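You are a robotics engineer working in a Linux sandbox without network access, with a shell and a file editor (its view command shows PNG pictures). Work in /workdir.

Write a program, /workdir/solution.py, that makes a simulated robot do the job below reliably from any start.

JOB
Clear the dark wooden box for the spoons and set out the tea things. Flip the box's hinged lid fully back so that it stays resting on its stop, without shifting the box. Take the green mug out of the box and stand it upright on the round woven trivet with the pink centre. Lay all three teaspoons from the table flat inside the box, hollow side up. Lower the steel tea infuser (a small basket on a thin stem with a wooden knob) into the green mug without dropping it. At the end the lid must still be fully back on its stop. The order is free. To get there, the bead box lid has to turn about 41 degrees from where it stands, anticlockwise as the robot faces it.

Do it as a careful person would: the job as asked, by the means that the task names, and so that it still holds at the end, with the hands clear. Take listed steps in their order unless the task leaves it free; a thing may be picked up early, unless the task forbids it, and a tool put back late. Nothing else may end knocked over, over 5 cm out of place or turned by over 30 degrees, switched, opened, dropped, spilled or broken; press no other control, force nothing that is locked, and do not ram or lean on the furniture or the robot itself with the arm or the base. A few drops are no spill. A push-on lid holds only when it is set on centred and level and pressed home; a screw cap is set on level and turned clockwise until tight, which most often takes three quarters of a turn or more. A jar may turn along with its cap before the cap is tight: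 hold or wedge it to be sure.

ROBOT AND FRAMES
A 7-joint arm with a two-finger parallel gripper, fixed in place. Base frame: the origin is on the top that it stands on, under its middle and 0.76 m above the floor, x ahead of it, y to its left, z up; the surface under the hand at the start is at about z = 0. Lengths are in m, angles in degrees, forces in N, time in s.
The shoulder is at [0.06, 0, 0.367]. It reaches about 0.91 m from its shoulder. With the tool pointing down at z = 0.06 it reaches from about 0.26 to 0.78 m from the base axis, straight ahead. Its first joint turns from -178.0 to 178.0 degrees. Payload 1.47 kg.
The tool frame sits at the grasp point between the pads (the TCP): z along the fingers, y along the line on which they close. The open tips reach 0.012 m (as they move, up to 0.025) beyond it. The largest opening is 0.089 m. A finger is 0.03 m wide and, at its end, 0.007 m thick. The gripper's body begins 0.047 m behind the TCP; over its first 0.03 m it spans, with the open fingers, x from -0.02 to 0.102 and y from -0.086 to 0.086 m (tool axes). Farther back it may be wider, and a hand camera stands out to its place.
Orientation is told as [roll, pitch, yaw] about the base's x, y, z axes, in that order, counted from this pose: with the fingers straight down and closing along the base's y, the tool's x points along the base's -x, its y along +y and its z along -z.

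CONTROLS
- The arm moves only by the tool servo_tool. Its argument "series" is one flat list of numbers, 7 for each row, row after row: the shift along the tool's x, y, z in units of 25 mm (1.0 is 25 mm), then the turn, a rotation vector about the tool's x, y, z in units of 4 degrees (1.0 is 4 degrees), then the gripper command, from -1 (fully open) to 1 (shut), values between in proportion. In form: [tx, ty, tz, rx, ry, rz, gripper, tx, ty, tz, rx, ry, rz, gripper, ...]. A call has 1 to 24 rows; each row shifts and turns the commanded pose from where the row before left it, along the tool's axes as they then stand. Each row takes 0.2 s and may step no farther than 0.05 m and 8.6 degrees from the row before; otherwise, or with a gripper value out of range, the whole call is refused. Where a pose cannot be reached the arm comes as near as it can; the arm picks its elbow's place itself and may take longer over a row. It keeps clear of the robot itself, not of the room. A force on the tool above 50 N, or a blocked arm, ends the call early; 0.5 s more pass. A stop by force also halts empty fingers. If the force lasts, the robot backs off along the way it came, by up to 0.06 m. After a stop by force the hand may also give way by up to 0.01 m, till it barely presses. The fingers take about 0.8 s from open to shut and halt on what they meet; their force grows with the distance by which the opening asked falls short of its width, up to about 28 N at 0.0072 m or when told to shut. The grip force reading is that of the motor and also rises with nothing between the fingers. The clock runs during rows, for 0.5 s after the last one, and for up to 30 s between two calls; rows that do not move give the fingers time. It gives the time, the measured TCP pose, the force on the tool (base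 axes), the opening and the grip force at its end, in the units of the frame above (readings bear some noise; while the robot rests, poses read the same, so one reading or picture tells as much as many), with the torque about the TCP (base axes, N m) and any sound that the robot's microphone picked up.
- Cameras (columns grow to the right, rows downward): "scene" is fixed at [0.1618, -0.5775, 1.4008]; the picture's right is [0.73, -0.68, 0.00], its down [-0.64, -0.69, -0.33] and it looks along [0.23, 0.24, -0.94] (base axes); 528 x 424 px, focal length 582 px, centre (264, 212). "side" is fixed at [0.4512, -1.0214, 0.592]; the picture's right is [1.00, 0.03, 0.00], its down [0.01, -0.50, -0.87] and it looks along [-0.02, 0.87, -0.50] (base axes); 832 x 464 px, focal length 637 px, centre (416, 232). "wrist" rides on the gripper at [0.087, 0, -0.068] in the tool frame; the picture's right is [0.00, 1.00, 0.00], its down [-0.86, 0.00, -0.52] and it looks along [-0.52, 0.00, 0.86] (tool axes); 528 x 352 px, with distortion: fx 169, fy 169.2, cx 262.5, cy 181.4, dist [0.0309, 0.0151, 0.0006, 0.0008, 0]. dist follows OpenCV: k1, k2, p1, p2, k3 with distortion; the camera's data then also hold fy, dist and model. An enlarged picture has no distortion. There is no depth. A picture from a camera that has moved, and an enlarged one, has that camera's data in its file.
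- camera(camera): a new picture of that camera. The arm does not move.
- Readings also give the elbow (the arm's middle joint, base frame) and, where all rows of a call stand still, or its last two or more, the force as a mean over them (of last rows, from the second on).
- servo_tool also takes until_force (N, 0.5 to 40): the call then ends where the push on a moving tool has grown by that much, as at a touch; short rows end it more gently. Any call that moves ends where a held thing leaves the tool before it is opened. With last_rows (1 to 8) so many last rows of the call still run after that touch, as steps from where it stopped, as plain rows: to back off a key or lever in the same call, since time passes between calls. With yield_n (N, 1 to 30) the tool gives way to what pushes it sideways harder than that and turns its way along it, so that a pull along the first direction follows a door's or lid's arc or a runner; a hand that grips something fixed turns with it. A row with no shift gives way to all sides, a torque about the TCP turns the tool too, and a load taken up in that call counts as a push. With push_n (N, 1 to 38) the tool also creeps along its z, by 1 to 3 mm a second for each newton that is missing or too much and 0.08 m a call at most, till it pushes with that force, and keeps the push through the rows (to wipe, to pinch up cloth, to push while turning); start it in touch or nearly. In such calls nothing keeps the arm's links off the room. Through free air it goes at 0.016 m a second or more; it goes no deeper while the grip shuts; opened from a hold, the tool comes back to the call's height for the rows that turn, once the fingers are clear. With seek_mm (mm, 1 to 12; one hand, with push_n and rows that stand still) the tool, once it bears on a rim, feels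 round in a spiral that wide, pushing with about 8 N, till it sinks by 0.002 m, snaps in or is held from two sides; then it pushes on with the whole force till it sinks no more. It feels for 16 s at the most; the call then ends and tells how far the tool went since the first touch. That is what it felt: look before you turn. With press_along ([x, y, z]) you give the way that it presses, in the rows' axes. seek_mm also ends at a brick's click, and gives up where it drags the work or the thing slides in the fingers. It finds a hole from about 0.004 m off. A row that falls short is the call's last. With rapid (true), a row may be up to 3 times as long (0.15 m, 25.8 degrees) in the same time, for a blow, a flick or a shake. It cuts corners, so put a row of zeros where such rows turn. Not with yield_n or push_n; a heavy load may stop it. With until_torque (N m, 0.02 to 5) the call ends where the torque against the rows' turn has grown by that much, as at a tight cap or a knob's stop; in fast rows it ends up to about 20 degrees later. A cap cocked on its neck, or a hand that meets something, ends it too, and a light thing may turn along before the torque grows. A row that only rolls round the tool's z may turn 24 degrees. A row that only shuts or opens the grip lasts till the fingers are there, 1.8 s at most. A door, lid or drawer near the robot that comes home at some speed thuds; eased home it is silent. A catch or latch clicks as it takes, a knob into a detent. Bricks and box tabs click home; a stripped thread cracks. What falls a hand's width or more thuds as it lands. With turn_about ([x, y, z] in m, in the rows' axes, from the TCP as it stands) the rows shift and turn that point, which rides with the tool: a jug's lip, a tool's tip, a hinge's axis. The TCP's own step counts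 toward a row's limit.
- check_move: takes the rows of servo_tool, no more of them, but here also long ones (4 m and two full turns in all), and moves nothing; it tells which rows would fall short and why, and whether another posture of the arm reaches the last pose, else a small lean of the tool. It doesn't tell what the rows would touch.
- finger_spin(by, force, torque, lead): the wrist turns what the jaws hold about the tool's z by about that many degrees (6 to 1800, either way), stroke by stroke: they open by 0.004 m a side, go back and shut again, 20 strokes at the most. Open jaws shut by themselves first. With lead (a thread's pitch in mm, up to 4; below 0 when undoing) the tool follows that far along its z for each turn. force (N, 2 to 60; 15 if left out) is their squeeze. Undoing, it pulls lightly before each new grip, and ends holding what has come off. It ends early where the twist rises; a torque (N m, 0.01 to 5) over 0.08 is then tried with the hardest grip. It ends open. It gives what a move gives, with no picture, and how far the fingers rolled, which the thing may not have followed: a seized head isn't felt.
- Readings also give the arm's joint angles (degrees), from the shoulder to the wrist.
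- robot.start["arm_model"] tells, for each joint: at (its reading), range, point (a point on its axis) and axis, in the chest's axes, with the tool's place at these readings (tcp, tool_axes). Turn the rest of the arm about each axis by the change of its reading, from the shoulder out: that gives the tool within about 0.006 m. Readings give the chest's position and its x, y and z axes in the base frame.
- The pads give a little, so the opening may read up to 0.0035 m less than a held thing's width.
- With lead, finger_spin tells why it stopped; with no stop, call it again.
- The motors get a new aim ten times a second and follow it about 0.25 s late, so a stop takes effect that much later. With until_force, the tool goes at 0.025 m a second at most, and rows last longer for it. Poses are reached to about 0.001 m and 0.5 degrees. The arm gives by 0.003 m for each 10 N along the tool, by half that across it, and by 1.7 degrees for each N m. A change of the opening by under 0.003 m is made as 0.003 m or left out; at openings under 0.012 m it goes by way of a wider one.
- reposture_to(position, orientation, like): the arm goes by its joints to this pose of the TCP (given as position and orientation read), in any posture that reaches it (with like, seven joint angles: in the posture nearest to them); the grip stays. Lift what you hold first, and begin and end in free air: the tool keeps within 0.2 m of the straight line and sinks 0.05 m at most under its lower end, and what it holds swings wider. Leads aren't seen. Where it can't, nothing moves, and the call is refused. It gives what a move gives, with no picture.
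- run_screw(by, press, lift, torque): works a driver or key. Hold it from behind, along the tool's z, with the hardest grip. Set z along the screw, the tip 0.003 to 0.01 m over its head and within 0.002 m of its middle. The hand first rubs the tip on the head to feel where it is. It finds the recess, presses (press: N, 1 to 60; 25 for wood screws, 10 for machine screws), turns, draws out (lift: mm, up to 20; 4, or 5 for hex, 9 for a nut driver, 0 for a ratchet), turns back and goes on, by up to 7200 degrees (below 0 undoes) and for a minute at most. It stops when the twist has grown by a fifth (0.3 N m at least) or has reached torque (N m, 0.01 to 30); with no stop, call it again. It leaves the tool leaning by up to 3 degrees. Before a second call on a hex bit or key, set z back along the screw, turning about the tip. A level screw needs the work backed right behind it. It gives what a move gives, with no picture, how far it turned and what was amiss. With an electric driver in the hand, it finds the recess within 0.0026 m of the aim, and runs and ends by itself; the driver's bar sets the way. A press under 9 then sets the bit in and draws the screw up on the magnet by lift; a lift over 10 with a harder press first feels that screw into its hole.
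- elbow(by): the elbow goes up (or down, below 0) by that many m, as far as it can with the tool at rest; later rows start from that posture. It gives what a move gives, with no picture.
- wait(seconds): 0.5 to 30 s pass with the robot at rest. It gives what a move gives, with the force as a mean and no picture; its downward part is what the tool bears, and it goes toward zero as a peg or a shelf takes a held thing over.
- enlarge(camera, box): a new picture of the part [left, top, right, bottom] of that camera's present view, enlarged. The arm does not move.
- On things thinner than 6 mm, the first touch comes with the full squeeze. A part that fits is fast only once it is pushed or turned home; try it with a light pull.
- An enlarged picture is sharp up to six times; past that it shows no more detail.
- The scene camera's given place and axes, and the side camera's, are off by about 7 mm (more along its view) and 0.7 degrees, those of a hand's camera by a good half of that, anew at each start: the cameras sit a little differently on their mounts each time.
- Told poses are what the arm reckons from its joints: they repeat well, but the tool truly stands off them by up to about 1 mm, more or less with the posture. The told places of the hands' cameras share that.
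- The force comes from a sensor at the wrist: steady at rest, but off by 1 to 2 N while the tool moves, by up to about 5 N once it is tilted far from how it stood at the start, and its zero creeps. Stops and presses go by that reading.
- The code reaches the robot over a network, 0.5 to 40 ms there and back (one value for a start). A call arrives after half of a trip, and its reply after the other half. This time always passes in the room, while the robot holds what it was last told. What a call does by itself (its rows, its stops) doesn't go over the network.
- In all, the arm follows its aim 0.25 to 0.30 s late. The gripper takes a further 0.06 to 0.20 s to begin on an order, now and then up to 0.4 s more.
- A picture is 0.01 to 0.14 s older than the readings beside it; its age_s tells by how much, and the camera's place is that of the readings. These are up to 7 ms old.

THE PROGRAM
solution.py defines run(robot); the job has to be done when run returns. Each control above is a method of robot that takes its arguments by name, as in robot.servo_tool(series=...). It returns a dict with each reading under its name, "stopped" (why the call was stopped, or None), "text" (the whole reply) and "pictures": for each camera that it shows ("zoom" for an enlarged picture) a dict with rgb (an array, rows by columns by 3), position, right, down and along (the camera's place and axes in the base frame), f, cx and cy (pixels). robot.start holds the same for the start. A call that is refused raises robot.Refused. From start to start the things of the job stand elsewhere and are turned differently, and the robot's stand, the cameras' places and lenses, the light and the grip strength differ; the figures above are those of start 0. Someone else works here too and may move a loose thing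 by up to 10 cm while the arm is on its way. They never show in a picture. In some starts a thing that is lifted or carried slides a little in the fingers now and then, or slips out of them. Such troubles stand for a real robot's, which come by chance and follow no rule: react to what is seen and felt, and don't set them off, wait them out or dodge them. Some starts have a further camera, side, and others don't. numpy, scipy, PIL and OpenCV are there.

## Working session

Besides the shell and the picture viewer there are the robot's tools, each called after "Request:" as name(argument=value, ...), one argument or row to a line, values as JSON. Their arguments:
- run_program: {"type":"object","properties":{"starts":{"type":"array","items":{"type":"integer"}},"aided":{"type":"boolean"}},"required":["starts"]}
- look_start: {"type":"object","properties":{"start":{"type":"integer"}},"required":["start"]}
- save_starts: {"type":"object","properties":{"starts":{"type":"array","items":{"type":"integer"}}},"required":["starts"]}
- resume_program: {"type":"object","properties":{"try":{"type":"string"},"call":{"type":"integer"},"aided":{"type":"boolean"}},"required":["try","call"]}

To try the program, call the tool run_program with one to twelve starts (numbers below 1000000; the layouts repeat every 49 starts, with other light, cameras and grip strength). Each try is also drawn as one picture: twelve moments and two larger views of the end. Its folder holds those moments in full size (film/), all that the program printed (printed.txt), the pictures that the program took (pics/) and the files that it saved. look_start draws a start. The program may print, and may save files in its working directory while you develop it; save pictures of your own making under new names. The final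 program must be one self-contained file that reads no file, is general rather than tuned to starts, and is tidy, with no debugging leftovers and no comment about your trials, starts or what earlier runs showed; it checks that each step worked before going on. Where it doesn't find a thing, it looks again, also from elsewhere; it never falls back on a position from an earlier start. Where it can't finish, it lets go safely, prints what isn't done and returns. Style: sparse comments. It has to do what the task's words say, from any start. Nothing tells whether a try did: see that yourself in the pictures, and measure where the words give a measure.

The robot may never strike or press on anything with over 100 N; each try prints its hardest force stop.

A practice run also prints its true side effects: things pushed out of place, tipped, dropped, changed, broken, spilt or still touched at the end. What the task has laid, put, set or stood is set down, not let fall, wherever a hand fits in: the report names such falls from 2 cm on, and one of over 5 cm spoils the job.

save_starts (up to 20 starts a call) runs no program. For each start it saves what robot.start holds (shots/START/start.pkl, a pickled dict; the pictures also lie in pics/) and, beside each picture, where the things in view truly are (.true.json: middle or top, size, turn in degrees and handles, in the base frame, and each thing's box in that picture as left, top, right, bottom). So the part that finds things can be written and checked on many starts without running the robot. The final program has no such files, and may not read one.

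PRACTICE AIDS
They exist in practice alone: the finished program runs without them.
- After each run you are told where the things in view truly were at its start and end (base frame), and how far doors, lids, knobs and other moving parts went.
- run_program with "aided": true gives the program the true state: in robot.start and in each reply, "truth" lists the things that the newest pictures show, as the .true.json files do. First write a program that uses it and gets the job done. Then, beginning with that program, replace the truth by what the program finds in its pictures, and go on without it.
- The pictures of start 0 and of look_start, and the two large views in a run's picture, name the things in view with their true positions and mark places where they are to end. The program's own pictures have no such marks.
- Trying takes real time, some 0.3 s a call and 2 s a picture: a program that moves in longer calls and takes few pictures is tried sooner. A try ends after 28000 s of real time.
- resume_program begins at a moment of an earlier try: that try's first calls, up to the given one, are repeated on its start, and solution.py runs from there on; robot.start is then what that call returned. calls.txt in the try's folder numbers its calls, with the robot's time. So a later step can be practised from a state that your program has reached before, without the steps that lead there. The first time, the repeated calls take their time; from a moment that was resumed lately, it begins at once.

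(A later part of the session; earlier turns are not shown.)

```bash
cd /workdir && cat src/a_head.py src/b_vision.py
```

```text
"""Open the box, set the mug on the trivet, lay the spoons in the box, lower the infuser into the mug."""
import itertools
from collections import Counter, namedtuple
from contextlib import suppress
from functools import lru_cache

import cv2
import numpy as np
from scipy.ndimage import maximum_filter, uniform_filter1d
from scipy.optimize import least_squares
from scipy.spatial.transform import Rotation as Rot

# Sizes in m, angles in degrees. The box's x runs along its hinge, which is on its +y side.
BOX_HALF = np.array([0.11, 0.07])
BOX_WALL, BOX_RIM, BOX_FLOOR = 0.008, 0.055, 0.006
HINGE = np.array([0.0, 0.072, BOX_RIM])
LID_LENGTH, LID_THICK, LID_AJAR, LID_STOP = 0.154, 0.007, 59.0, 100.0
MUG_RADIUS, MUG_HEIGHT = 0.039, 0.095
TRIVET_TOP = 0.023
BASKET_RADIUS, BASKET_TOP = 0.02, 0.045
KNOB_RADIUS, KNOB_HEIGHT = 0.0076, 0.131
FULL_GAP, EMPTY_GAP = 0.0888, 0.0018
LOOK_HEIGHT = 0.3
SHOULDER = np.array([0.06, 0.0])
UP = np.array([0.0, 0.0, 1.0])


# ---------------------------------------------------------------- geometry

def wrap(angle):
    return (angle + 180) % 360 - 180


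def turn(axis, angle):
    return Rot.from_euler(axis, angle, degrees=True).as_matrix()


def at(place, z):
    return np.array([place[0], place[1], z], float)


def apart(a, b):
    return float(np.hypot(a[0] - b[0], a[1] - b[1]))


def bearing(place):
    return np.degrees(np.arctan2(place[1] - SHOULDER[1], place[0] - SHOULDER[0]))


def polar(reach, angle, z):
    return at(SHOULDER, z) + turn('z', angle)[:, 0] * reach


def aim(heading, tilt=0.0, roll=0.0):
    """Tool axes: the camera on the heading's side, the fingers leaning ahead by tilt and left by roll."""
    return turn('ZYX', [heading, -tilt, roll]) @ np.diag([1.0, -1.0, -1.0])


def placed(poses, points):
    """Model points (M, 3) put at N poses of x, y and yaw: (N, M, 3)."""
    poses = np.atleast_2d(poses)
    c, s = np.cos(np.radians(poses[:, 2:3])), np.sin(np.radians(poses[:, 2:3]))
    x, y, z = np.asarray(points, float).T
    return np.stack([poses[:, :1] + c * x - s * y, poses[:, 1:2] + s * x + c * y, z + 0 * c], -1)


def local(pose, point):
    return turn('z', -pose[2]) @ (np.asarray(point, float) - at(pose, 0))


def arc(a, b, z, start=0, end=360, count=25, x=0.0):
    t = np.radians(np.linspace(start, end, count))
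    return np.stack([x + a * np.cos(t), b * np.sin(t), z + 0 * t], -1)


def pieces(line):
    return np.stack([line[:-1], line[1:]], 1)


def straight(a, b, step=0.012):
    a, b = np.array(a, float), np.array(b, float)
    return pieces(np.linspace(a, b, int(np.linalg.norm(b - a) / step) + 2))


class Solid(namedtuple('Solid', 'centre axes half round', defaults=[False])):
    """A block, or a cylinder about its z."""

    def moved(self, pose):
        return self._replace(centre=placed(pose, [self.centre])[0, 0], axes=turn('z', pose[2]) @ self.axes)

    def distance(self, points):
        q = (points - self.centre) @ self.axes
        if self.round:
            q = np.stack([np.hypot(q[..., 0], q[..., 1]), 0 * q[..., 1], q[..., 2]], -1)
        d = np.abs(q) - self.half
        return np.linalg.norm(np.maximum(d, 0), axis=-1) + np.minimum(d.max(-1), 0)

    def hides(self, points, eye):
        a, b = (points - self.centre) @ self.axes, (eye - points) @ self.axes + 1e-12
        half = self.half * ([0.9, 0.9, 1] if self.round else 1) - 0.0007
        t = np.sort([(-half - a) / b, (half - a) / b], axis=0)
        return np.maximum(t[0].max(-1), 0) < np.minimum(t[1].min(-1), 1)

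    def corners(self):
        return self.centre + (np.array(list(itertools.product((-1, 1), repeat=3))) * self.half) @ self.axes.T

    def edges(self):
        c = self.corners()
        return np.concatenate([straight(c[i], c[i | bit]) for i in range(8) for bit in (1, 2, 4) if not i & bit])

    def skin(self, step=0.012):
        q = np.stack(np.meshgrid(*[np.linspace(-1, 1, int(2 * h / step) + 2) for h in self.half]), -1).reshape(-1, 3)
        q = q[np.abs(q).max(1) == 1]
        if self.round:
            q[:, :2] /= np.maximum(np.hypot(q[:, :1], q[:, 1:2]), 1)
        return self.centre + (q * self.half) @ self.axes.T


def block(low, high):
    low, high = np.array(low, float), np.array(high, float)
    return Solid((low + high) / 2, np.eye(3), np.abs(high - low) / 2)


def cylinder(place, radius, low, high):
    return Solid(at(place, (low + high) / 2), np.eye(3), np.array([radius, radius, (high - low) / 2]), True)


def lid_axes(angle):
    """In the box's frame: along the hinge, from the free edge to the hinge, and out of the lid's top."""
    return turn('x', -angle)


def lid_solid(angle):
    half = np.array([BOX_HALF[0], LID_LENGTH / 2, LID_THICK / 2])
    return Solid(HINGE + lid_axes(angle) @ (half * [0, -1, 1]), lid_axes(angle), half)


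def wall_solids():
    x, y = BOX_HALF
    return [block([-x, s * y, 0], [x, s * (y - BOX_WALL), BOX_RIM]) for s in (1, -1)] + \
           [block([s * x, -y, 0], [s * (x - BOX_WALL), y, BOX_RIM]) for s in (1, -1)]


def mug_solids(pose, foot):
    handle = block([0.03, -0.008, foot + 0.02], [0.078, 0.008, foot + 0.088])
    return [cylinder(pose, MUG_RADIUS, foot, foot + MUG_HEIGHT), handle.moved(pose)]


def infuser_solids(place, foot=0.0):
    return [cylinder(place, BASKET_RADIUS, foot, foot + BASKET_TOP), cylinder(place, 0.01, foot, foot + 0.14)]


def spoon_solids(pose, z=0.0):
    bowls = [cylinder((x, 0), r, z, z + 0.01) for x, r in ((0.036, 0.0125), (0.047, 0.0145), (0.059, 0.011))]
    return [s.moved(pose) for s in bowls + [block([-0.07, -0.004, z], [0.024, 0.004, z + 0.014])]]


def tip_length(gap):
    """How far the fingertips reach beyond the TCP."""
    return np.interp(gap, [0.0, 0.04, 0.065, FULL_GAP], [0.025, 0.025, 0.021, 0.012])


def finger_solids(gap):
    tip, inner = tip_length(gap), gap / 2
    shapes = [(0.007, tip, tip - 0.012), (0.014, tip - 0.012, tip - 0.043)]
    return [block([-0.0155, s * inner, a], [0.0155, s * (inner + thick), b]) for thick, a, b in shapes for s in (1, -1)]


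@lru_cache
def hand_points(gap):
    """Points on the fingers, knuckles, body, camera and wrist, in the tool's frame."""
    tip, wide = tip_length(gap), gap / FULL_GAP
    bends = [(gap / 2 + 0.021, tip - 0.0455), (gap / 2 + 0.0535 - 0.01 * wide, tip - 0.063 - 0.016 * wide), (0.05, -0.09)]
    links = [np.linspace([x, s * a[0], a[1]], [x, s * b[0], b[1]], 8)
             for a, b in zip(bends, bends[1:]) for x in (-0.009, 0.009) for s in (1, -1)]
    body = [block([-0.025, -0.053, -0.047], [0.037, 0.053, -0.145]), block([-0.056, -0.018, -0.075], [-0.03, 0.018, -0.12]),
            block([0.072, -0.045, -0.06], [0.112, 0.045, -0.1]), cylinder((0, 0), 0.05, -0.26, -0.145)]
    return np.concatenate(links + [s.skin(0.008) for s in finger_solids(gap)] + [s.skin(0.016) for s in body])


def clearance(poses, points, solids):
    """For each tool pose, the least distance from the points that ride on the tool to the solids."""
    cloud = np.array([p + points @ R.T for p, R in poses])
    return np.min([s.distance(cloud).min(1) for s in solids], 0)


def backed(pose, by):
    return pose[0] - pose[1][:, 2] * by, pose[1]


def approach_clearance(pose, length, points, solids):
    return clearance([backed(pose, by) for by in np.linspace(0, length, 6)], points, solids).min()


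# ---------------------------------------------------------------- pictures

def blur(image, sigma):
    return cv2.GaussianBlur(image, (0, 0), sigma)


def sample(image, pixels):
    flat = pixels.reshape(-1, pixels.shape[-2], 2).astype(np.float32)
    rows = [cv2.remap(image, flat[i:i + 30000], None, cv2.INTER_LINEAR) for i in range(0, len(flat), 30000)]
    return np.concatenate(rows).reshape(pixels.shape[:-1] + image.shape[2:])


def plane(centre, half, step, z):
    t = np.arange(-round(half / step), round(half / step) + 1) * step
    x, y = np.meshgrid(centre[0] + t, centre[1] + t)
    return np.dstack([x, y, np.full_like(x, z)])


class View:
    """An undistorted picture, its camera, and the colour and edge maps that the finders use."""

    def __init__(self, picture, mount, in_the_way=()):
        self.rgb = np.asarray(picture['rgb'], np.float32)
        self.f, self.centre = picture['f'], np.array([picture['cx'], picture['cy']]) - 0.5
        self.told = np.array(picture['position'], float), np.array([picture[k] for k in ('right', 'down', 'along')], float)
        self.correct(mount)
        self.free = np.ones(self.rgb.shape[:2], np.float32)
        for corners in in_the_way:
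            hull = cv2.convexHull(np.clip(self.pixels(corners), -3000, 3000).astype(np.int32))
            cv2.fillConvexPoly(self.free, hull, 0)
        self.free = cv2.erode(self.free, np.ones((7, 7)), borderValue=0)

        log = np.log(blur(self.rgb, 0.7) + 12)
        r, g, b = np.moveaxis(log, 2, 0)
        self.light = log.mean(2)
        self.red = np.clip(r - g, 0.0, 0.45)
        self.green = np.clip((np.minimum(g - r, g - b - 0.08) - 0.04) / 0.12, 0, 1) * self.free
        self.pink = np.clip(np.minimum(r - g - 0.35, b - g + 0.08) / 0.15, 0, 1) * self.free
        gx, gy = (3 * d - 2 * d.mean(2, keepdims=True) for d in (cv2.Sobel(log, -1, 1, 0) / 8, cv2.Sobel(log, -1, 0, 1) / 8))
        energy = (gx * gx + gy * gy).mean(2) + 1e-8
        scale = energy + np.sqrt(energy * (blur(energy, 6) + 0.012 ** 2))
        # Edge directions as doubled angles, so that light-to-dark and dark-to-light count alike.
        self.edges = np.dstack([(gx * gx - gy * gy).mean(2), (2 * gx * gy).mean(2)]) * (self.free / scale)[..., None]

    def correct(self, mount):
        """Shift and turn the told camera by mount, in its own axes."""
        eye, axes = self.told
        self.eye, self.axes = eye + mount[:3] @ axes, Rot.from_rotvec(mount[3:]).as_matrix() @ axes

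    def pixels(self, points):
        q = (points - self.eye) @ self.axes.T
        return np.where(q[..., 2:] > 0.01, self.centre + self.f * q[..., :2] / np.maximum(q[..., 2:], 0.01), -99.0)

    def on_plane(self, pixels, z):
        rays = np.insert((pixels - self.centre) / self.f, 2, 1.0, axis=-1) @ self.axes
        return self.eye + rays * (z - self.eye[2]) / rays[..., 2:]

    def read(self, image, points):
        return sample(image, self.pixels(points))

    def sees(self, points, solids=()):
        """Which points lie in the picture, not too slantwise and not behind anything."""
        ray = self.eye - points
        seen = (self.read(self.free, points) > 0.99) & (ray[..., 2] > 0.55 * np.linalg.norm(ray, axis=-1))
        for solid in solids:
            seen &= ~solid.hides(points, self.eye)
        return seen

    def edge_fit(self, poses, model, edges=None):
        """How well an edge runs along each of the model's pieces (M, 2, 3) at each pose: (N, M), -1 to 1."""
        a, b = self.pixels(placed(poses, model[:, 0])), self.pixels(placed(poses, model[:, 1]))
        e = sample(self.edges if edges is None else edges, (a + b) / 2)
        dx, dy = np.moveaxis(b - a, -1, 0)
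        return (e[..., 0] * (dy * dy - dx * dx) - 2 * e[..., 1] * dx * dy) / (dx * dx + dy * dy + 1e-9)


def search(score, start, span, count):
    """The best pose on a grid about start, and its score."""
    axes = [a + np.linspace(-s, s, n if s else 1) for a, s, n in zip(start, span, count)]
    poses = np.stack(np.meshgrid(*axes), -1).reshape(-1, len(axes))
    scores = score(poses)
    return poses[np.argmax(scores)], float(scores.max())


def polish(score, pose, span, rounds=3):
    for k in range(rounds):
        pose, best = search(score, pose, np.array(span) / 2.2 ** k, [5] * len(span))
    return pose, best


def peaks(heat, grid, floor, most, size=11):
    tops = np.argwhere((heat == maximum_filter(heat, size)) & (heat > floor))
    return [grid[i, j] for i, j in sorted(tops, key=lambda t: -heat[tuple(t)])[:most]]


def mosaic(views, name, grid):
    """One of the views' maps, laid on a grid of points and averaged over the views that see them."""
    seen = [v.sees(grid) for v in views]
    total = sum(v.read(getattr(v, name), grid) * s for v, s in zip(views, seen))
    return (total / np.maximum(sum(seen), 1)).astype(np.float32)


def distinct(found, gap):
    kept = []
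    for pose, score in sorted(found, key=lambda f: -f[1]):
        if all(apart(pose, other) > gap for other, _ in kept):
            kept.append((pose, score))
    return kept


def table_grain(view, grid):
    """The fine pattern of the table as this view shows it, and where it shows wood at all."""
    rgb = view.read(view.rgb, grid)
    r, g, b = np.moveaxis(blur(rgb, 2), 2, 0)
    light = np.log(rgb.mean(2) + 10)
    grain = blur(light, 0.8) - blur(light, 5)
    return grain / np.sqrt(blur(grain * grain, 6) + 0.02 ** 2), view.sees(grid) & (r > 1.1 * g) & (g > 0.98 * b) & (r < 2.2 * g)


def calibrate(views, grid):
    """The correction of the hand camera's mount that makes the views agree about the table's grain."""
    step = grid[0, 1, 0] - grid[0, 0, 0]
    flat = []
    for view in views:
        grain, wood = table_grain(view, grid)
        flat.append((view, np.clip(128 + 50 * grain, 0, 255).astype(np.uint8), cv2.erode(wood.astype(np.uint8), np.ones((15, 15)))))
    matches = []
    for (u, image_u, wood_u), (v, image_v, wood_v) in itertools.combinations(flat, 2):
        p = cv2.goodFeaturesToTrack(image_u, 80, 0.05, 12, mask=wood_u & wood_v, blockSize=9)
        if p is None:
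            continue
        q, found, miss = cv2.calcOpticalFlowPyrLK(image_u, image_v, p, None, winSize=(21, 21), maxLevel=2)
        keep = ((found > 0) & (miss < 18) & (np.linalg.norm(q - p, axis=2) * step < 0.025)).ravel()
        if keep.sum() >= 4:
            p, q = (grid[0, 0] + np.insert(c[keep, 0] * step, 2, 0.0, axis=1) for c in (p, q))
            matches.append((u, u.pixels(p), v, v.pixels(q)))

    def misfit(mount):
        for view in views:
            view.correct(mount)
        gaps = [(u.on_plane(p, 0) - v.on_plane(q, 0))[:, :2].ravel() for u, p, v, q in matches]
        return np.concatenate(gaps + [mount * np.repeat([0.1, 0.05], 3)])

    mount = np.zeros(6)
    for scale in (0.003, 0.001, 0.0005):
        mount = least_squares(misfit, mount, loss='cauchy', f_scale=scale, x_scale=0.003).x
    misfit(mount)
    return mount


def bare_table(views, grid):
    """Where the views show the same wood grain at the table's height, so that nothing lies there."""
    flat = [(*table_grain(view, grid), view.sees(grid)) for view in views]
    alike, pairs = np.zeros((2, *grid.shape[:2]))
    for (a, wood_a, seen_a), (b, wood_b, seen_b) in itertools.combinations(flat, 2):
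        if (seen_a & seen_b).any():
            alike += (wood_a & wood_b) * blur(a * b, 4) / np.sqrt(blur(a * a, 4) * blur(b * b, 4) + 1e-6)
            pairs += seen_a & seen_b
    return cv2.medianBlur((alike > 0.4 * pairs + 0.01).astype(np.uint8), 7)


# ---------------------------------------------------------------- finding things

def visible(view, pose, model, solids):
    return model[view.sees(placed(pose, model.mean(1))[0], solids)]


def model_score(views, pose, model, solids, soften=0):
    """A function that scores poses near pose by those edges of the model that can be seen."""
    parts = [(v, visible(v, pose, model, solids), blur(v.edges, soften) if soften else v.edges) for v in views]
    parts = [part for part in parts if len(part[1])]
    count = max(sum(len(m) for _, m, _ in parts), len(model) / 4)
    return lambda poses: sum((v.edge_fit(poses, m, e).sum(1) for v, m, e in parts), np.zeros(len(poses))) / count


def box_edges():
    x, y = BOX_HALF - BOX_WALL
    inner = [[x, y, BOX_RIM], [x, -y, BOX_RIM], [-x, -y, BOX_RIM], [-x, y, BOX_RIM]]
    outer = block([*-BOX_HALF, 0], [*BOX_HALF, BOX_RIM]).edges()
    return np.concatenate([outer] + [straight(inner[i - 1], inner[i]) for i in range(4)])


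def box_score(views, pose, lid, others=(), soften=0):
    solids = [s.moved(pose) for s in wall_solids() + [lid_solid(lid), block([*-BOX_HALF, 0], [*BOX_HALF, BOX_FLOOR])]]
    return model_score(views, pose, np.concatenate([box_edges(), lid_solid(lid).edges()]), solids + list(others), soften)


def fit_lid(views, pose, angles):
    def score(angle):
        solids = [s.moved(pose) for s in wall_solids() + [lid_solid(angle)]]
        return model_score(views, pose, lid_solid(angle).edges(), solids)(pose[None])[0]
    return max(angles, key=score)


def fit_box(views, pose, lid, others=(), span=(0.008, 0.008, 3)):
    count = [int(s / unit) + 3 for s, unit in zip(span, (0.002, 0.002, 1))]
    pose, _ = search(box_score(views, pose, lid, others, 2), pose, span, count)
    return polish(box_score(views, pose, lid, others), pose, (0.003, 0.003, 1.5))


def find_box(views, near, lid, span=(0.06, 0.03), yaws=range(0, 360, 4)):
    """The box whose middle is within span, in its own axes, of near."""
    views = sorted(views, key=lambda v: apart(v.eye, near) + (not v.sees(at(near, 0.05)[None])[0]))[:4]
    shifts = np.mgrid[-span[0]:span[0]:0.007, -span[1]:span[1]:0.007, 0:1].reshape(3, -1).T
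    found = []
    for yaw in yaws:
        start = np.array([near[0], near[1], yaw])
        poses = start + shifts @ turn('z', yaw).T
        scores = box_score(views, start, lid, soften=3)(poses)
        found.append((poses[scores.argmax()], scores.max()))
    return max((fit_box(views, pose, lid) for pose, _ in sorted(found, key=lambda f: -f[1])[:5]), key=lambda f: f[1])


def green_spots(views, grid):
    return peaks(blur(mosaic(views, 'green', grid), 0.02 / (grid[0, 1, 0] - grid[0, 0, 0])), grid, 0.04, 4, 21)


def find_mug(views, near, span, foot, solids):
    """The upright green mug's place and the way its handle points, or None."""
    rim = np.concatenate([pieces(arc(r, r, foot + MUG_HEIGHT, count=33)) for r in (MUG_RADIUS, MUG_RADIUS - 0.004)])
    loop = np.array([[0.055, 0, 0.083], [0.066, 0, 0.078], [0.072, 0, 0.066], [0.072, 0, 0.054]]) + foot * UP
    wall = np.concatenate([arc(MUG_RADIUS, MUG_RADIUS, foot + z, count=37) for z in (0.05, 0.07)])

    def green(poses, model, body):
        points = placed(poses, model)
        seen = [v.sees(points, solids) & (body.distance(v.on_plane(v.pixels(points), foot + 0.09)) > 0.003) for v in views]
        return sum((v.read(v.green, points) * s).sum(1) for v, s in zip(views, seen)) / (sum(s.sum(1) for s in seen) + 1)

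    grid = plane(near, span, 0.003, 0)
    heat = model_score(views, at(near, 0), rim, solids, 1.5)(grid.reshape(-1, 3)).reshape(grid.shape[:2])
    for spot in peaks(heat, grid, 0.05, 5):
        pose, score = polish(model_score(views, spot, rim, solids), spot, (0.003, 0.003, 0))
        body = mug_solids(pose, foot)[0]
        poses = pose + np.outer(np.arange(0, 360, 4), UP)
        handle = uniform_filter1d(green(poses, loop, body), 5, mode='wrap')
        mouth = placed(pose, arc(0.025, 0.025, foot + MUG_HEIGHT))
        pale = sum(np.sum(v.sees(mouth, solids) * np.sign(0.22 - v.read(v.red, mouth))) for v in views) > 0
        if score > 0.27 and pale and max(handle.max(), green(pose, wall, body)[0]) > 0.25:
            return poses[handle.argmax()], handle.max() > 0.2
    return None


def find_trivet(views, grid):
    """Places with a pink ring about a pale nub and a broad pale weave round it, the best first."""
    step = grid[0, 1, 0] - grid[0, 0, 0]
    found = []
    for spot in peaks(blur(mosaic(views, 'pink', grid), 0.012 / step), grid, 0.08, 6):
        near = [v for v in views if v.sees(placed(at(spot, 0), arc(0.03, 0.03, TRIVET_TOP))[0]).all()]

        def score(poses):
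            def ring(name, r):
                points = placed(poses, arc(r, r, TRIVET_TOP + 0.004))
                return np.mean([v.read(getattr(v, name), points) for v in near], 0)
            pink = (ring('pink', 0.013) + ring('pink', 0.019)) / 2
            weave = ring('red', 0.06).mean(1) + ring('pink', 0.045).mean(1)
            return pink.mean(1) - pink.std(1) - ring('pink', 0.003).mean(1) - np.maximum(weave - 0.2, 0)
        if near:
            found.append(polish(score, at(spot, 0), (0.01, 0.01, 0)))
    return distinct(found, 0.05)


def trivet_middle(view, nub):
    """The middle of the pale weave's outline, where the trivet does not rock under a load."""
    grid = plane(nub, 0.13, 0.001, TRIVET_TOP)
    pale = blur(view.read(view.light, grid) - 3 * view.read(view.red, grid), 1)
    pale = cv2.morphologyEx(pale, cv2.MORPH_CLOSE, np.ones((9, 9)))

    def score(poses):
        def ring(r):
            return sample(pale, (placed(poses, arc(r, r, 0, count=60)) - grid[0, 0])[..., :2] / 0.001)
        return np.clip(ring(0.08) + ring(0.085) - ring(0.095) - ring(0.1), 0, 1).mean(1)
    return search(score, nub, (0.014, 0.014, 0), (15, 15, 1))[0]


def grey_spots(view, grid, most=12):
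    """Small patches that are less red than the wood about them."""
    red, seen = view.read(view.red, grid), view.sees(grid).astype(np.float32)
    around, within = (blur(red * seen, s) / (blur(seen, s) + 1e-6) for s in (12, 4))
    return peaks((around - within) * (blur(seen, 4) > 0.8), grid, 0.015, most)


def spoon_outline(grow, z):
    """Four quarters of the bowl and two sides of the arched handle, grown outward."""
    bowl = [arc(0.023 + grow, 0.0145 + grow, z + 0.008, side * a, side * (a + 75), 5, 0.047) for side in (1, -1) for a in (0, 75)]
    x = np.linspace(-0.066, 0.018, 11)
    width = np.maximum(np.interp(x, [-0.066, 0.018], [0.0047, 0.0022]) + grow, 0)
    height = z + np.interp(x, [-0.066, -0.01, 0.018], [0.003, 0.012, 0.013])
    return bowl + [np.stack([x, side * width, height], -1) for side in (1, -1)]


def spoon_score(view, z, soften=0):
    edges = blur(view.edges, soften) if soften else view.edges
    outline, inside, outside = (spoon_outline(grow, z) for grow in (0.0, -0.005, 0.005))
    ends = np.array([[x, y, z + 0.004] for x in (-0.066, -0.076) for y in (-0.002, 0.002)])
    steel = view.red - (0.12 * view.light if z else 0)
    hollow = np.concatenate([arc(0.016 * k, 0.01 * k, z + 0.005, count=9, x=0.047) for k in (0.4, 0.7, 1)])

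    def score(poses):
        parts = []
        for line, a, b in zip(outline, inside, outside):
            greyer = view.read(steel, placed(poses, b)) - view.read(steel, placed(poses, a))
            parts.append(view.edge_fit(poses, pieces(line), edges).mean(1) + np.clip(greyer / 0.15, -1, 1).mean(1) / 2)
        glitter = np.minimum(view.read(view.light, placed(poses, hollow)).std(1) / 0.18, 1)
        end = np.clip(view.read(steel, placed(poses, ends)) @ [-1, -1, 1, 1] / 0.3, -1, 1)
        return (0.55 * np.average(parts, 0, [1, 1, 1, 1, 2, 2]) + 0.35 * np.min(parts, 0) + 0.1 * end) * glitter
    return score


def separate(found):
    """The best of these spoons that do not lie in one another's place."""
    kept = []
    for pose, score in sorted(found, key=lambda f: -f[1]):
        axis = placed(pose, [[x, 0, 0] for x in np.linspace(-0.07, 0.07, 15)])[0]
        if all(np.mean([np.all(np.abs(local(other, p)[:2]) < (0.07, 0.011)) for p in axis]) < 0.3 for other, _ in kept):
            kept.append((pose, score))
    return kept


def find_spoons(view, near, span, z=0.0, solids=()):
    """Spoons that lie wholly in this view at height z, as poses with the bowl along +x."""
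    def from_bowl(poses):
        return np.column_stack([placed(poses, [[-0.047, 0, 0]])[:, 0, :2], poses[:, 2]])
    rough, fine = spoon_score(view, z, 1.5), spoon_score(view, z)
    found = []
    for spot in grey_spots(view, plane(near, span + 0.07, 0.002, z + 0.008)):
        pose, _ = search(lambda p: rough(from_bowl(p)), at(spot, 0), (0.006, 0.006, 178), (5, 5, 90))
        pose, score = polish(fine, from_bowl(pose[None])[0], (0.003, 0.003, 3))
        if view.sees(placed(pose, np.concatenate(spoon_outline(0, z)))[0], solids).mean() > 0.8:
            found.append((pose, score))
    return separate(found)


def infuser_score(view, place, foot=0.0, soften=0):
    """Scores an upright infuser by its lid's rim and even grey, its stem and its knob."""
    edges = blur(view.edges, soften) if soften else view.edges
    ray = at(place, 0) - view.eye * [1, 1, 0]
    side = np.cross(UP, ray) / np.linalg.norm(ray)
    rim = pieces(arc(BASKET_RADIUS, BASKET_RADIUS, foot + BASKET_TOP))
    stem = [straight(s * side + (foot + 0.05) * UP, s * side + (foot + 0.12) * UP) for s in (0.0016, -0.0016)]
    knob = pieces(arc(KNOB_RADIUS, KNOB_RADIUS, foot + KNOB_HEIGHT, count=13))
    disc, around = (arc(r, r, foot + BASKET_TOP) for r in (0.015, 0.026))

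    def score(poses):
        round_fit = view.edge_fit(poses, rim, edges).reshape(len(poses), 4, -1).mean(2)
        top_fit = view.edge_fit(poses, np.concatenate(stem + [knob]), edges).mean(1)
        red_in, red_out = (np.median(view.read(view.red, placed(poses, ring)), 1) for ring in (disc, around))
        return (round_fit.mean(1) + round_fit.min(1)) / 2 + top_fit / 2 + np.clip(red_out - 2 * red_in, -0.15, 0.15) * 2
    return score


def find_infusers(view, near, span):
    found = []
    for spot in grey_spots(view, plane(near, span + 0.03, 0.002, BASKET_TOP)):
        pose, _ = search(infuser_score(view, spot, soften=1.5), at(spot, 0), (0.015, 0.015, 0), (11, 11, 1))
        found.append(polish(infuser_score(view, pose), pose, (0.003, 0.003, 0)))
    return distinct(found, 0.02)


def knob_in_mug(view, mug, foot):
    """Whether the wooden knob shows against the mug's pale inside."""
    grid = plane(mug, 0.04, 0.001, foot + MUG_HEIGHT)
    inside = np.linalg.norm(grid[..., :2] - mug[:2], axis=-1) < MUG_RADIUS - 0.006
    red = view.read(view.red, grid)[inside]
    return np.sum(red > np.median(red) + 0.13) > 50


def likeness(before, now, place, radius):
    """How well two views agree about a disc round the place, from -1 to 1."""
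    grid = plane(place, radius, 0.001, place[2])
    seen = before.sees(grid) & now.sees(grid) & (np.linalg.norm(grid - place, axis=-1) < radius)
    a, b = (blur(v.read(v.light, grid), 3)[seen] for v in (before, now))
    return np.corrcoef(a, b)[0, 1] if seen.sum() > 1000 else 0.0
```

```bash
cd /workdir && cat src/c_arm.py && sed -n 1,330p src/d_job.py
```

```text
# ---------------------------------------------------------------- the arm

class Setback(Exception):
    """A step cannot go on as planned."""


def station(pose):
    """A tool pose as reach, bearing, height, heading off the bearing, tilt and roll."""
    p, R = pose
    heading, tilt, roll = Rot.from_matrix(R @ aim(0)).as_euler('ZYX', degrees=True)
    return np.array([apart(p, SHOULDER), bearing(p), p[2], wrap(heading - bearing(p)), -tilt, roll])


def pose_at(s):
    return polar(*s[:3]), aim(s[1] + s[3], s[4], s[5])


def angle_between(a, b):
    return np.degrees(Rot.from_matrix(a.T @ b).magnitude())


def eased(length, angle, step):
    """Fractions of a move for successive rows, starting and ending gently."""
    count = int(1.5 * max(length / step, angle / 7)) + 1
    t = np.arange(1, count + 1) / count
    return t * t * (3 - 2 * t)


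def sweep(stations, step):
    """Tool poses through the stations, curving round the base."""
    poses = []
    for a, b in zip(stations, stations[1:]):
        d = np.abs(b - a)
        length = np.linalg.norm([d[0], np.radians(d[1]) * max(a[0], b[0]), d[2]])
        angle = abs(b[1] + b[3] - a[1] - a[3]) + np.hypot(d[4], d[5])
        if length > 0.001 or angle > 0.5:
            poses += [pose_at(a + (b - a) * t) for t in eased(length, angle, step)]
    return poses


class Arm:
    FLIP = np.diag([-1.0, 1.0, -1.0])

    def __init__(self, robot):
        self.robot, self.opening, self.mount = robot, FULL_GAP, np.zeros(6)
        self.load = None
        self.take(robot.start)
        self.lens = robot.start['pictures']['wrist']
        self.eye = (self.lens['position'] - self.p) @ self.R
        self.lens_axes = np.array([self.lens[k] for k in ('right', 'down', 'along')]) @ self.R

    def take(self, reply):
        self.p, self.R = np.array(reply['position'], float), turn('xyz', reply['orientation']) @ self.FLIP
        self.gap, self.joints = reply['finger_gap'], np.array(reply['joint angles'])
        return reply.get('stopped')

    @property
    def pose(self):
        return self.p, self.R

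    def points(self):
        hand = hand_points(round(self.gap, 3))
        return hand if self.load is None else np.concatenate([hand, self.load])

    def series(self, poses):
        rows = []
        for (p, R), (q, S) in zip([self.pose] + poses, poses):
            spin = Rot.from_matrix(R.T @ S).as_rotvec(degrees=True)
            rows += [*((q - p) @ R / 0.025), *(spin / 4), 1 - 2 * self.opening / FULL_GAP]
        return [float(x) for x in rows]

    def follow(self, poses, touch=None):
        """Go through the poses. With touch (N), stop at a contact and tell whether there was one."""
        for i in range(0, len(poses), 24):
            part = poses[i:i + 24]
            stopped = self.take(self.robot.servo_tool(series=self.series(part), **({'until_force': touch} if touch else {})))
            touched = bool(touch and stopped and 'force' in stopped)
            if self.load is not None and stopped and not touched:
                self.take(self.robot.wait(seconds=1))
            if self.load is not None and self.gap < EMPTY_GAP:
                self.load = None
                raise Setback('the thing slipped out of the fingers')
            if touched:
                return True
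            if stopped:
                raise Setback(f'the arm was stopped: {stopped}')
            if np.linalg.norm(self.p - part[-1][0]) > 0.009 or angle_between(self.R, part[-1][1]) > 4:
                raise Setback('the arm fell short of its aim')
        return False

    def line(self, pose, step=0.02, touch=None):
        shift, spin = pose[0] - self.p, Rot.from_matrix(self.R.T @ pose[1]).as_rotvec()
        length, angle = np.linalg.norm(shift), np.degrees(np.linalg.norm(spin))
        count = int(max(length / step, angle / 5)) + 1
        parts = np.arange(1, count + 1) / count if touch else eased(length, angle, step)
        return self.follow([(self.p + shift * t, self.R @ Rot.from_rotvec(spin * t).as_matrix()) for t in parts], touch)

    def jump(self, pose):
        """Go by the joints, high above the table, into the posture with the elbow straight up."""
        s = station(pose)
        orientation = Rot.from_matrix(pose[1] @ self.FLIP).as_euler('xyz', degrees=True)
        self.take(self.robot.reposture_to(position=pose[0].tolist(), orientation=orientation.tolist(),
                                          like=[float(s[1]), 15, 0, 115, 0, 55, float(-s[3])]))

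    def grip(self, opening):
        self.opening = opening
        self.take(self.robot.servo_tool(series=self.series([self.pose]) * 2))

    def reaches(self, poses):
        return 'every row is in reach' in self.robot.check_move(series=self.series(poses))['text']

    def look(self, point=None, radius=0.0):
        """An enlarged picture of what is within radius of the point, or of all the table in view."""
        height, width = self.lens['rgb'].shape[:2]
        size, middle = np.array([width, height]) * 2 / 3, np.array([width / 2, height / 3])
        if point is not None:
            q = self.lens_axes @ ((point - self.p) @ self.R - self.eye)
            depth = max(q[2], 0.05)
            size = np.array([width, height]) * np.clip(2 * radius * self.lens['f'] / depth / height, 0.3, 1)
            middle = [self.lens['cx'], self.lens['cy']] + self.lens['f'] * q[:2] / depth
        corner = np.clip(middle - size / 2, 0, [width, height] - size)
        picture = self.robot.enlarge(camera='wrist', box=[int(c) for c in (*corner, *(corner + size))])['pictures']['zoom']
        in_the_way = [s.corners() for s in finger_solids(self.gap)] + ([] if self.load is None else [self.load])
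        return View(picture, self.mount, [self.p + points @ self.R.T for points in in_the_way])


# ---------------------------------------------------------------- the job

TABLE = (0.4, -0.1), 0.65
BASE = [cylinder((0, 0), 0.1, 0, 0.3), block([-0.14, -0.14, 0.07], [0.14, 0.2, 0.1])]
SURVEY = [np.array([0.36, b, LOOK_HEIGHT, 0, 0, 0]) for b in (50, 22, -6, -34, -62)] + \
         [np.array([0.58, b, 0.36, 0, 20, 0]) for b in (-55, -30, -5, 20, 45)]
SPOON_HOVER, KNOB_HOVER, MUG_HOVER = 0.08, 0.07, 0.08
SPOON_GAP = 0.013
# Places for the spoons across the box: y, and the hand's lean away from the wall.
SPOON_SLOTS = [(-0.033, -3), (0.017, 4), (-0.008, 0)]
Grasp = namedtuple('Grasp', 'pose gap')


def skin(solids):
    return np.concatenate([s.skin() for s in solids])


def handle_grasp(spoon, z, along, heading, tilt, roll, gap):
    """The tool pose with the spoon's handle between the pads and the fingertips just above z."""
    R = aim(heading, tilt, roll)
    handle = placed(spoon, [[along, 0, z + 0.011]])[0, 0]
    lowest = (hand_points(gap) @ R[2]).min()
    return handle + R[:, 2] * (z + 0.002 - lowest - handle[2]) / R[2, 2], R


class Job:
    def __init__(self, robot):
        self.arm = Arm(robot)
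        self.box, self.lid = None, LID_AJAR
        self.mug, self.mug_foot = None, BOX_FLOOR
        self.infuser, self.infuser_foot = None, 0.0
        self.trivet = self.trivet_view = self.room = None
        self.loose, self.undisturbed, self.laid = [], [], []
        self.spoon_bar = 0.64
        self.held = None

    # ---- what stands where

    def solids(self, without=(), lid=None):
        groups = {'base': BASE, 'laid': [s for spoon in self.laid for s in spoon_solids(spoon, BOX_FLOOR)],
                  'loose': [s for spoon in self.loose for s in spoon_solids(spoon)]}
        if self.box is not None:
            groups['walls'] = [s.moved(self.box) for s in wall_solids()]
            groups['lid'] = [lid_solid(self.lid if lid is None else lid).moved(self.box)]
        if self.mug is not None:
            groups['mug'] = mug_solids(self.mug, self.mug_foot)
        if self.infuser is not None:
            groups['infuser'] = infuser_solids(self.infuser, self.infuser_foot)
        return [s for name, group in groups.items() if name not in (*without, self.held) for s in group]

    def tall(self, *without):
        return self.solids(('base', 'laid', 'loose') + without)

    def in_box(self, place):
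        return bool(np.all(np.abs(local(self.box, at(place, 0))[:2]) < BOX_HALF))

    def ground(self, place):
        if self.in_box(place):
            return BOX_FLOOR
        return TRIVET_TOP if self.trivet is not None and apart(place, self.trivet) < 0.08 else 0.0

    def along_box(self):
        """The heading along the box that points away from the robot."""
        return min((self.box[2], self.box[2] + 180), key=lambda h: abs(wrap(h - bearing(self.box))))

    def room_at(self, points):
        """How far points are from anything but bare table."""
        return sample(self.room, (points[..., :2] - TABLE[0] + TABLE[1]) / 0.002)

    def lid_is_open(self):
        return self.lid > LID_STOP - 3

    def mug_is_set(self):
        return self.mug_foot == TRIVET_TOP and apart(self.mug, self.trivet) < 0.03

    def infuser_is_in(self):
        return self.infuser_foot > 0

    # ---- getting about

    def travel(self, pose):
        """Take the lowest short way to the pose that keeps the hand and its load clear."""
        arm, points = self.arm, self.arm.points()
        a, b = station(arm.pose), station(pose)
        hang = -min((points @ R[2]).min() for R in (arm.R, pose[1]))
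        ways = [[]]
        if self.box is not None:
            for x in (-0.21, 0.21):
                front, side, back = (station((p, pose[1]))[:2] for p in placed(self.box, [[x, y, 0] for y in (-0.16, -0.01, 0.2)])[0])
                ways += [[front], [side], [back], [side, back], [back, side]]
        routes = []
        for height, way, part in itertools.product((0.07, 0.135, 0.225, 0.28), ways, (0.5, 0, 1)):
            z = max(hang + height, min(a[2], b[2]))
            stops = [np.r_[a[:2], max(z, a[2]), a[3:]]] + [np.r_[w, z, a[3:] + part * (b - a)[3:]] for w in way]
            stops = np.array([a] + stops + [np.r_[b[:2], max(z, b[2]), b[3:]], b])
            track = np.array([polar(*s[:3]) for u, v in zip(stops[1:-2], stops[2:-1]) for s in np.linspace(u, v, 8)])
            cost = np.linalg.norm(np.diff(track, axis=0), axis=1).sum() + 4 * z + 0.05 * len(way)
            if stops[:, 0].max() <= max(a[0], b[0], 0.7) and (way or part == 0.5):
                routes.append((cost + (z < hang + 0.13 and self.crosses_clutter(track)), stops))
        solids = self.solids()
        ends = clearance([arm.pose, pose], points, solids)
        best, best_stops = -0.004, None
        for _, stops in sorted(routes, key=lambda r: r[0]):
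            poses = sweep(stops, 0.03) or [pose]
            gone = np.array([[np.linalg.norm(p - end) for end in (arm.p, pose[0])] for p, _ in poses])
            need = np.minimum((np.minimum(ends, 0.008) + 0.1 * np.maximum(gone - 0.04, 0)).min(1), 0.016) - 0.002
            margin = (clearance(poses, points, solids) - need).min()
            if margin > best:
                best, best_stops = margin, stops
            if margin > 0:
                break
        if best_stops is None:
            raise Setback('there is no clear way')
        arm.follow(sweep(best_stops, 0.04 if arm.load is None else 0.03))

    def crosses_clutter(self, track):
        if self.room is None:
            return True
        known = [(track[0], 0.08), (track[-1], 0.14), (self.box, 0.17)] + [(spoon, 0.1) for spoon in self.loose]
        return any(room < 0.03 and all(apart(p, c) > r for c, r in known) for p, room in zip(track, self.room_at(track)))

    def rise(self):
        s = station(self.arm.pose)
        self.travel(pose_at([np.clip(s[0], 0.27, 0.66), s[1], LOOK_HEIGHT, s[3], np.clip(s[4], 0, 20), 0]))

    def fly(self, pose):
        """Move the empty hand to a high pose."""
        arm = self.arm
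        if arm.p[2] < LOOK_HEIGHT - 0.01:
            self.rise()
        arm.opening = FULL_GAP
        if arm.gap < FULL_GAP - 0.003:
            arm.grip(FULL_GAP)
        try:
            arm.jump(pose)
        except arm.robot.Refused:
            self.travel(pose)
        arm.line(pose)

    # ---- looking

    def survey(self, shift=0):
        views = []
        for s in SURVEY:
            self.fly(pose_at(s + [0, shift, 0, 0, 0, 0]))
            views.append(self.arm.look())
        return views

    def views_of(self, point, radius, without=()):
        """Pictures of a place from one viewpoint after another, and then of the whole table."""
        ring, options = point + arc(radius / 3, radius / 3, 0), []
        for k, shift in enumerate([(0, 0), (0, 0.1), (0, -0.1), (-0.13, 0), (0, 0.18), (0, -0.18)]):
            spot = point + turn('z', bearing(point)) @ [*shift, 0]
            reach = apart(spot, SHOULDER)
            pose = pose_at([np.clip(reach, 0.27, 0.62), bearing(spot), LOOK_HEIGHT, 0, 20 * (reach > 0.66), 0])
            eye = pose[0] + pose[1] @ self.arm.eye
            hidden = np.any([s.hides(ring, eye) for s in self.tall(*without)] + [np.zeros(len(ring))], 0).mean()
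            options.append((hidden + 0.03 * k, pose))
        for _, pose in sorted(options, key=lambda o: o[0])[:4]:
            self.fly(pose)
            yield self.arm.look(point, radius), point, radius - 0.04
        for view in self.survey(10):
            yield view, view.on_plane(np.array([0.5, 0.42]) * view.rgb.shape[1::-1], 0), 0.38

    def take_stock(self):
        views = []
        for shift in (0, 14, -14):
            views += self.survey(shift)
            seeds = green_spots(views, plane(*TABLE, 0.004, 0.06))
            box, score = max((find_box(views, seed, LID_AJAR) for seed in seeds), key=lambda f: f[1], default=(None, 0))
            if score > 0.27:
                break
        else:
            raise Setback('the box was not found')
        self.box = box
        middle = station((at(box, 0), aim(0)))
        for side in (100, -100):
            self.fly(pose_at([0.38, middle[1] + side / 10, LOOK_HEIGHT, side, 0, 0]))
            views.append(self.arm.look())
        self.arm.mount = calibrate(views, plane(*TABLE, 0.0015, 0))
        self.box, _ = fit_box(views, box, LID_AJAR)
        self.room = cv2.distanceTransform(bare_table(views, plane(*TABLE, 0.002, 0)), cv2.DIST_L2, 5) * 0.002
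        self.mug, _ = find_mug(views, self.box, 0.06, BOX_FLOOR, self.tall()) or (self.box, False)
        middles = [(v, v.on_plane(np.array([0.5, 0.42]) * v.rgb.shape[1::-1], 0), 0.38) for v in views]
        spoons = separate(sum((find_spoons(*m, 0.0, self.tall()) for m in middles), []))
        self.loose = self.undisturbed = [p for p, score in spoons[:3] if score > self.spoon_bar]
        infusers = distinct(sum((find_infusers(*m) for m in middles), []), 0.03)
        trivets = find_trivet(views, plane(*TABLE, 0.004, TRIVET_TOP))
        self.infuser = infusers[0][0] if infusers and infusers[0][1] > 0.7 else None
        self.trivet = trivets[0][0] if trivets and trivets[0][1] > 0.3 else None

    def see_box(self, view):
        """Whether the box shows in this picture; its place is brought up to date if it has moved."""
        others = self.tall('walls', 'lid')
        _, unmoved = polish(box_score([view], self.box, self.lid, others), self.box, (0.002, 0.002, 0.7))
        pose, score = fit_box([view], self.box, self.lid, others)
        if score < 0.27:
            pose, score = find_box([view], self.box, self.lid, (0.11, 0.11), self.box[2] + np.arange(-40, 41, 4))
        if score > max(0.27, 1.1 * unmoved):
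            self.box = pose
        return score > 0.27

    def look_in_box(self):
        for x, y, off in ((-0.05, -0.05, 0), (0, -0.04, -90), (-0.1, -0.1, 30), (0, -0.12, 0)):
            ahead = np.cos(np.radians(self.along_box() - self.box[2]))
            p = placed(self.box, [[x * ahead, y, LOOK_HEIGHT]])[0, 0]
            self.fly((p, aim(self.along_box() + off * ahead)))
            view = self.arm.look(at(self.box, 0.08), 0.18)
            self.lid = fit_lid([view], self.box, np.arange(0, 105, 1.0))
            if self.see_box(view):
                self.lid = fit_lid([view], self.box, np.arange(0, 105, 0.5))
                return view
        raise Setback('the box was not seen')

    def see_mug(self, view, near, span):
        for foot in sorted((BOX_FLOOR, TRIVET_TOP, 0.0), key=lambda f: f != self.mug_foot):
            found = find_mug([view], near, span, foot, self.tall('mug', 'infuser'))
            if found and foot == self.ground(found[0]):
                pose, handle_seen = found
                self.mug, self.mug_foot = pose if handle_seen else at(pose, self.mug[2]), foot
                return True
        return False

    def find_mug(self):
        if self.in_box(self.mug):
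            view = self.look_in_box()
            if self.see_mug(view, self.box, 0.07):
                return view
        for view, near, span in self.views_of(at(self.mug, 0.1), 0.16, ('mug', 'infuser')):
            spots = [near] + green_spots([view], plane(near, span + 0.04, 0.004, 0.07))
            if any(self.see_mug(view, spot, 0.06) for spot in spots):
                return view
        raise Setback('the mug was not found standing')

    def see_trivet(self, view, near, span):
        found = find_trivet([view], plane(near, span, 0.003, TRIVET_TOP))
        if found and found[0][1] > 0.3:
            self.trivet, self.trivet_view = trivet_middle(view, found[0][0]), view
            return True
        return False

    def find_trivet(self):
        near = self.box if self.trivet is None else self.trivet
        if not any(self.see_trivet(*shown) for shown in self.views_of(at(near, TRIVET_TOP), 0.18)):
            raise Setback('the trivet was not found')

    def find_infuser(self):
        near = self.box if self.infuser is None else self.infuser
        for shown in self.views_of(at(near, 0.06), 0.16, ('infuser',)):
            found = find_infusers(*shown)
            if found and found[0][1] > 0.7:
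                self.infuser, self.infuser_foot = found[0][0], 0.0
                return
        raise Setback('the infuser was not found standing')

    def find_spoon(self, near):
        """Look for the loose spoon nearest to near."""
        self.loose = sorted(self.loose, key=lambda s: apart(s, near) < 0.02)
        for view, middle, span in self.views_of(at(near, 0.008), 0.18):
            found = [p for p, score in find_spoons(view, middle, span, 0.0, self.tall())
                     if score > (0.52 if apart(p, near) < 0.015 else self.spoon_bar) and not self.in_box(p)]
            unseen = [s for s in self.loose if all(apart(s, p) > 0.03 for p in found)]
            self.loose = (sorted(found, key=lambda p: apart(p, near)) + unseen)[:max(3 - len(self.laid), 1)]
            if found:
                return self.loose[0]
        self.spoon_bar = max(self.spoon_bar - 0.05, 0.52)
        raise Setback('no loose spoon was found')

    def count_spoons(self):
        view = self.look_in_box()
        score = spoon_score(view, BOX_FLOOR)
        found = find_spoons(view, self.box, 0.06, BOX_FLOOR)
        for spoon in self.laid:
            pose, fit = polish(score, search(score, spoon, (0.006, 0.006, 4), (7, 7, 5))[0], (0.002, 0.002, 2))
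            found.append((pose, fit + 0.15))
        self.laid = [p for p, fit in separate(found) if fit > 0.58 and self.in_box(p)][:3]

    # ---- taking and setting down

    def pick(self, name, grasp, hover, still_there, widths, solids):
        """Come above the grasp, make sure of the thing, close on it and lift it."""
        arm = self.arm
        if abs(arm.gap - grasp.gap) > 0.003:
            arm.grip(grasp.gap)
        self.travel(backed(grasp.pose, hover))
        if not still_there():
            raise Setback('the thing is no longer where it was')
        touched = arm.line(backed(grasp.pose, 0.006), 0.005, touch=4) or arm.line(grasp.pose, 0.002, touch=4)
        if touched and np.linalg.norm(arm.p - grasp.pose[0]) > 0.004:
            raise Setback('the hand met something on its way down')
        if name == 'spoon':
            # The handle lies low, so narrow the fingers round it and bring their tips down to the table.
            arm.grip(SPOON_GAP)
            arm.line(backed(grasp.pose, -0.008), 0.001, touch=2)
        arm.grip(0.0)
        if not widths[0] < arm.gap < widths[1]:
            arm.grip(grasp.gap)
            raise Setback('the grip missed')
        self.held, arm.load = name, (skin(solids) - arm.p) @ arm.R

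    def set_down(self, pose, gap, force, early=0.012):
        """Lower the load until it bears, then open to gap."""
        arm = self.arm
        down = (pose[0] - arm.p) / np.linalg.norm(pose[0] - arm.p)
        touched = arm.line((pose[0] - down * 0.01, pose[1]), 0.005, force) or \
            arm.line((pose[0] + down * 0.008, pose[1]), 0.0012, force)
        if not touched or arm.p[2] - pose[0][2] > early:
            raise Setback('the load did not come to rest where it should')
        self.held = arm.load = None
        arm.grip(gap)

    def free_spots(self, model, yaws, near, without):
        """Poses on bare table for a thing with these points, the roomiest first."""
        spots = [polar(r, b, 0)[:2] for r in np.arange(0.34, 0.6, 0.02) for b in np.arange(-75, 60, 3)]
        poses = np.array([[*spot, bearing(spot) + yaw] for spot in spots for yaw in yaws])
        points = placed(poses, model)
        room = self.room_at(points).min(1)
        poses, points, room = poses[room > 0.012], points[room > 0.012], room[room > 0.012]
        away = np.min([s.distance(points).min(1) for s in self.solids(without, LID_STOP)], 0)
        worth = np.minimum(room, 0.04) + np.minimum(away, 0.11) - 0.04 * np.linalg.norm(poses[:, :2] - near[:2], axis=1)
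        return [poses[k] for k in np.argsort(-worth)[:60] if away[k] > 0.02 and not self.in_box(poses[k])]

    def put_aside(self):
        arm = self.arm
        arm.line((arm.p + 0.03 * UP, arm.R))
        cloud = arm.load @ arm.R.T
        for spot in self.free_spots(cloud[::7] * [1, 1, 0], [-bearing(arm.p)], arm.p, ()):
            pose = at(spot, -cloud[:, 2].min()), turn('z', spot[2]) @ arm.R
            if abs(station(pose)[3]) < 160 and approach_clearance(pose, 0.07, arm.points(), self.solids()) > 0.01:
```

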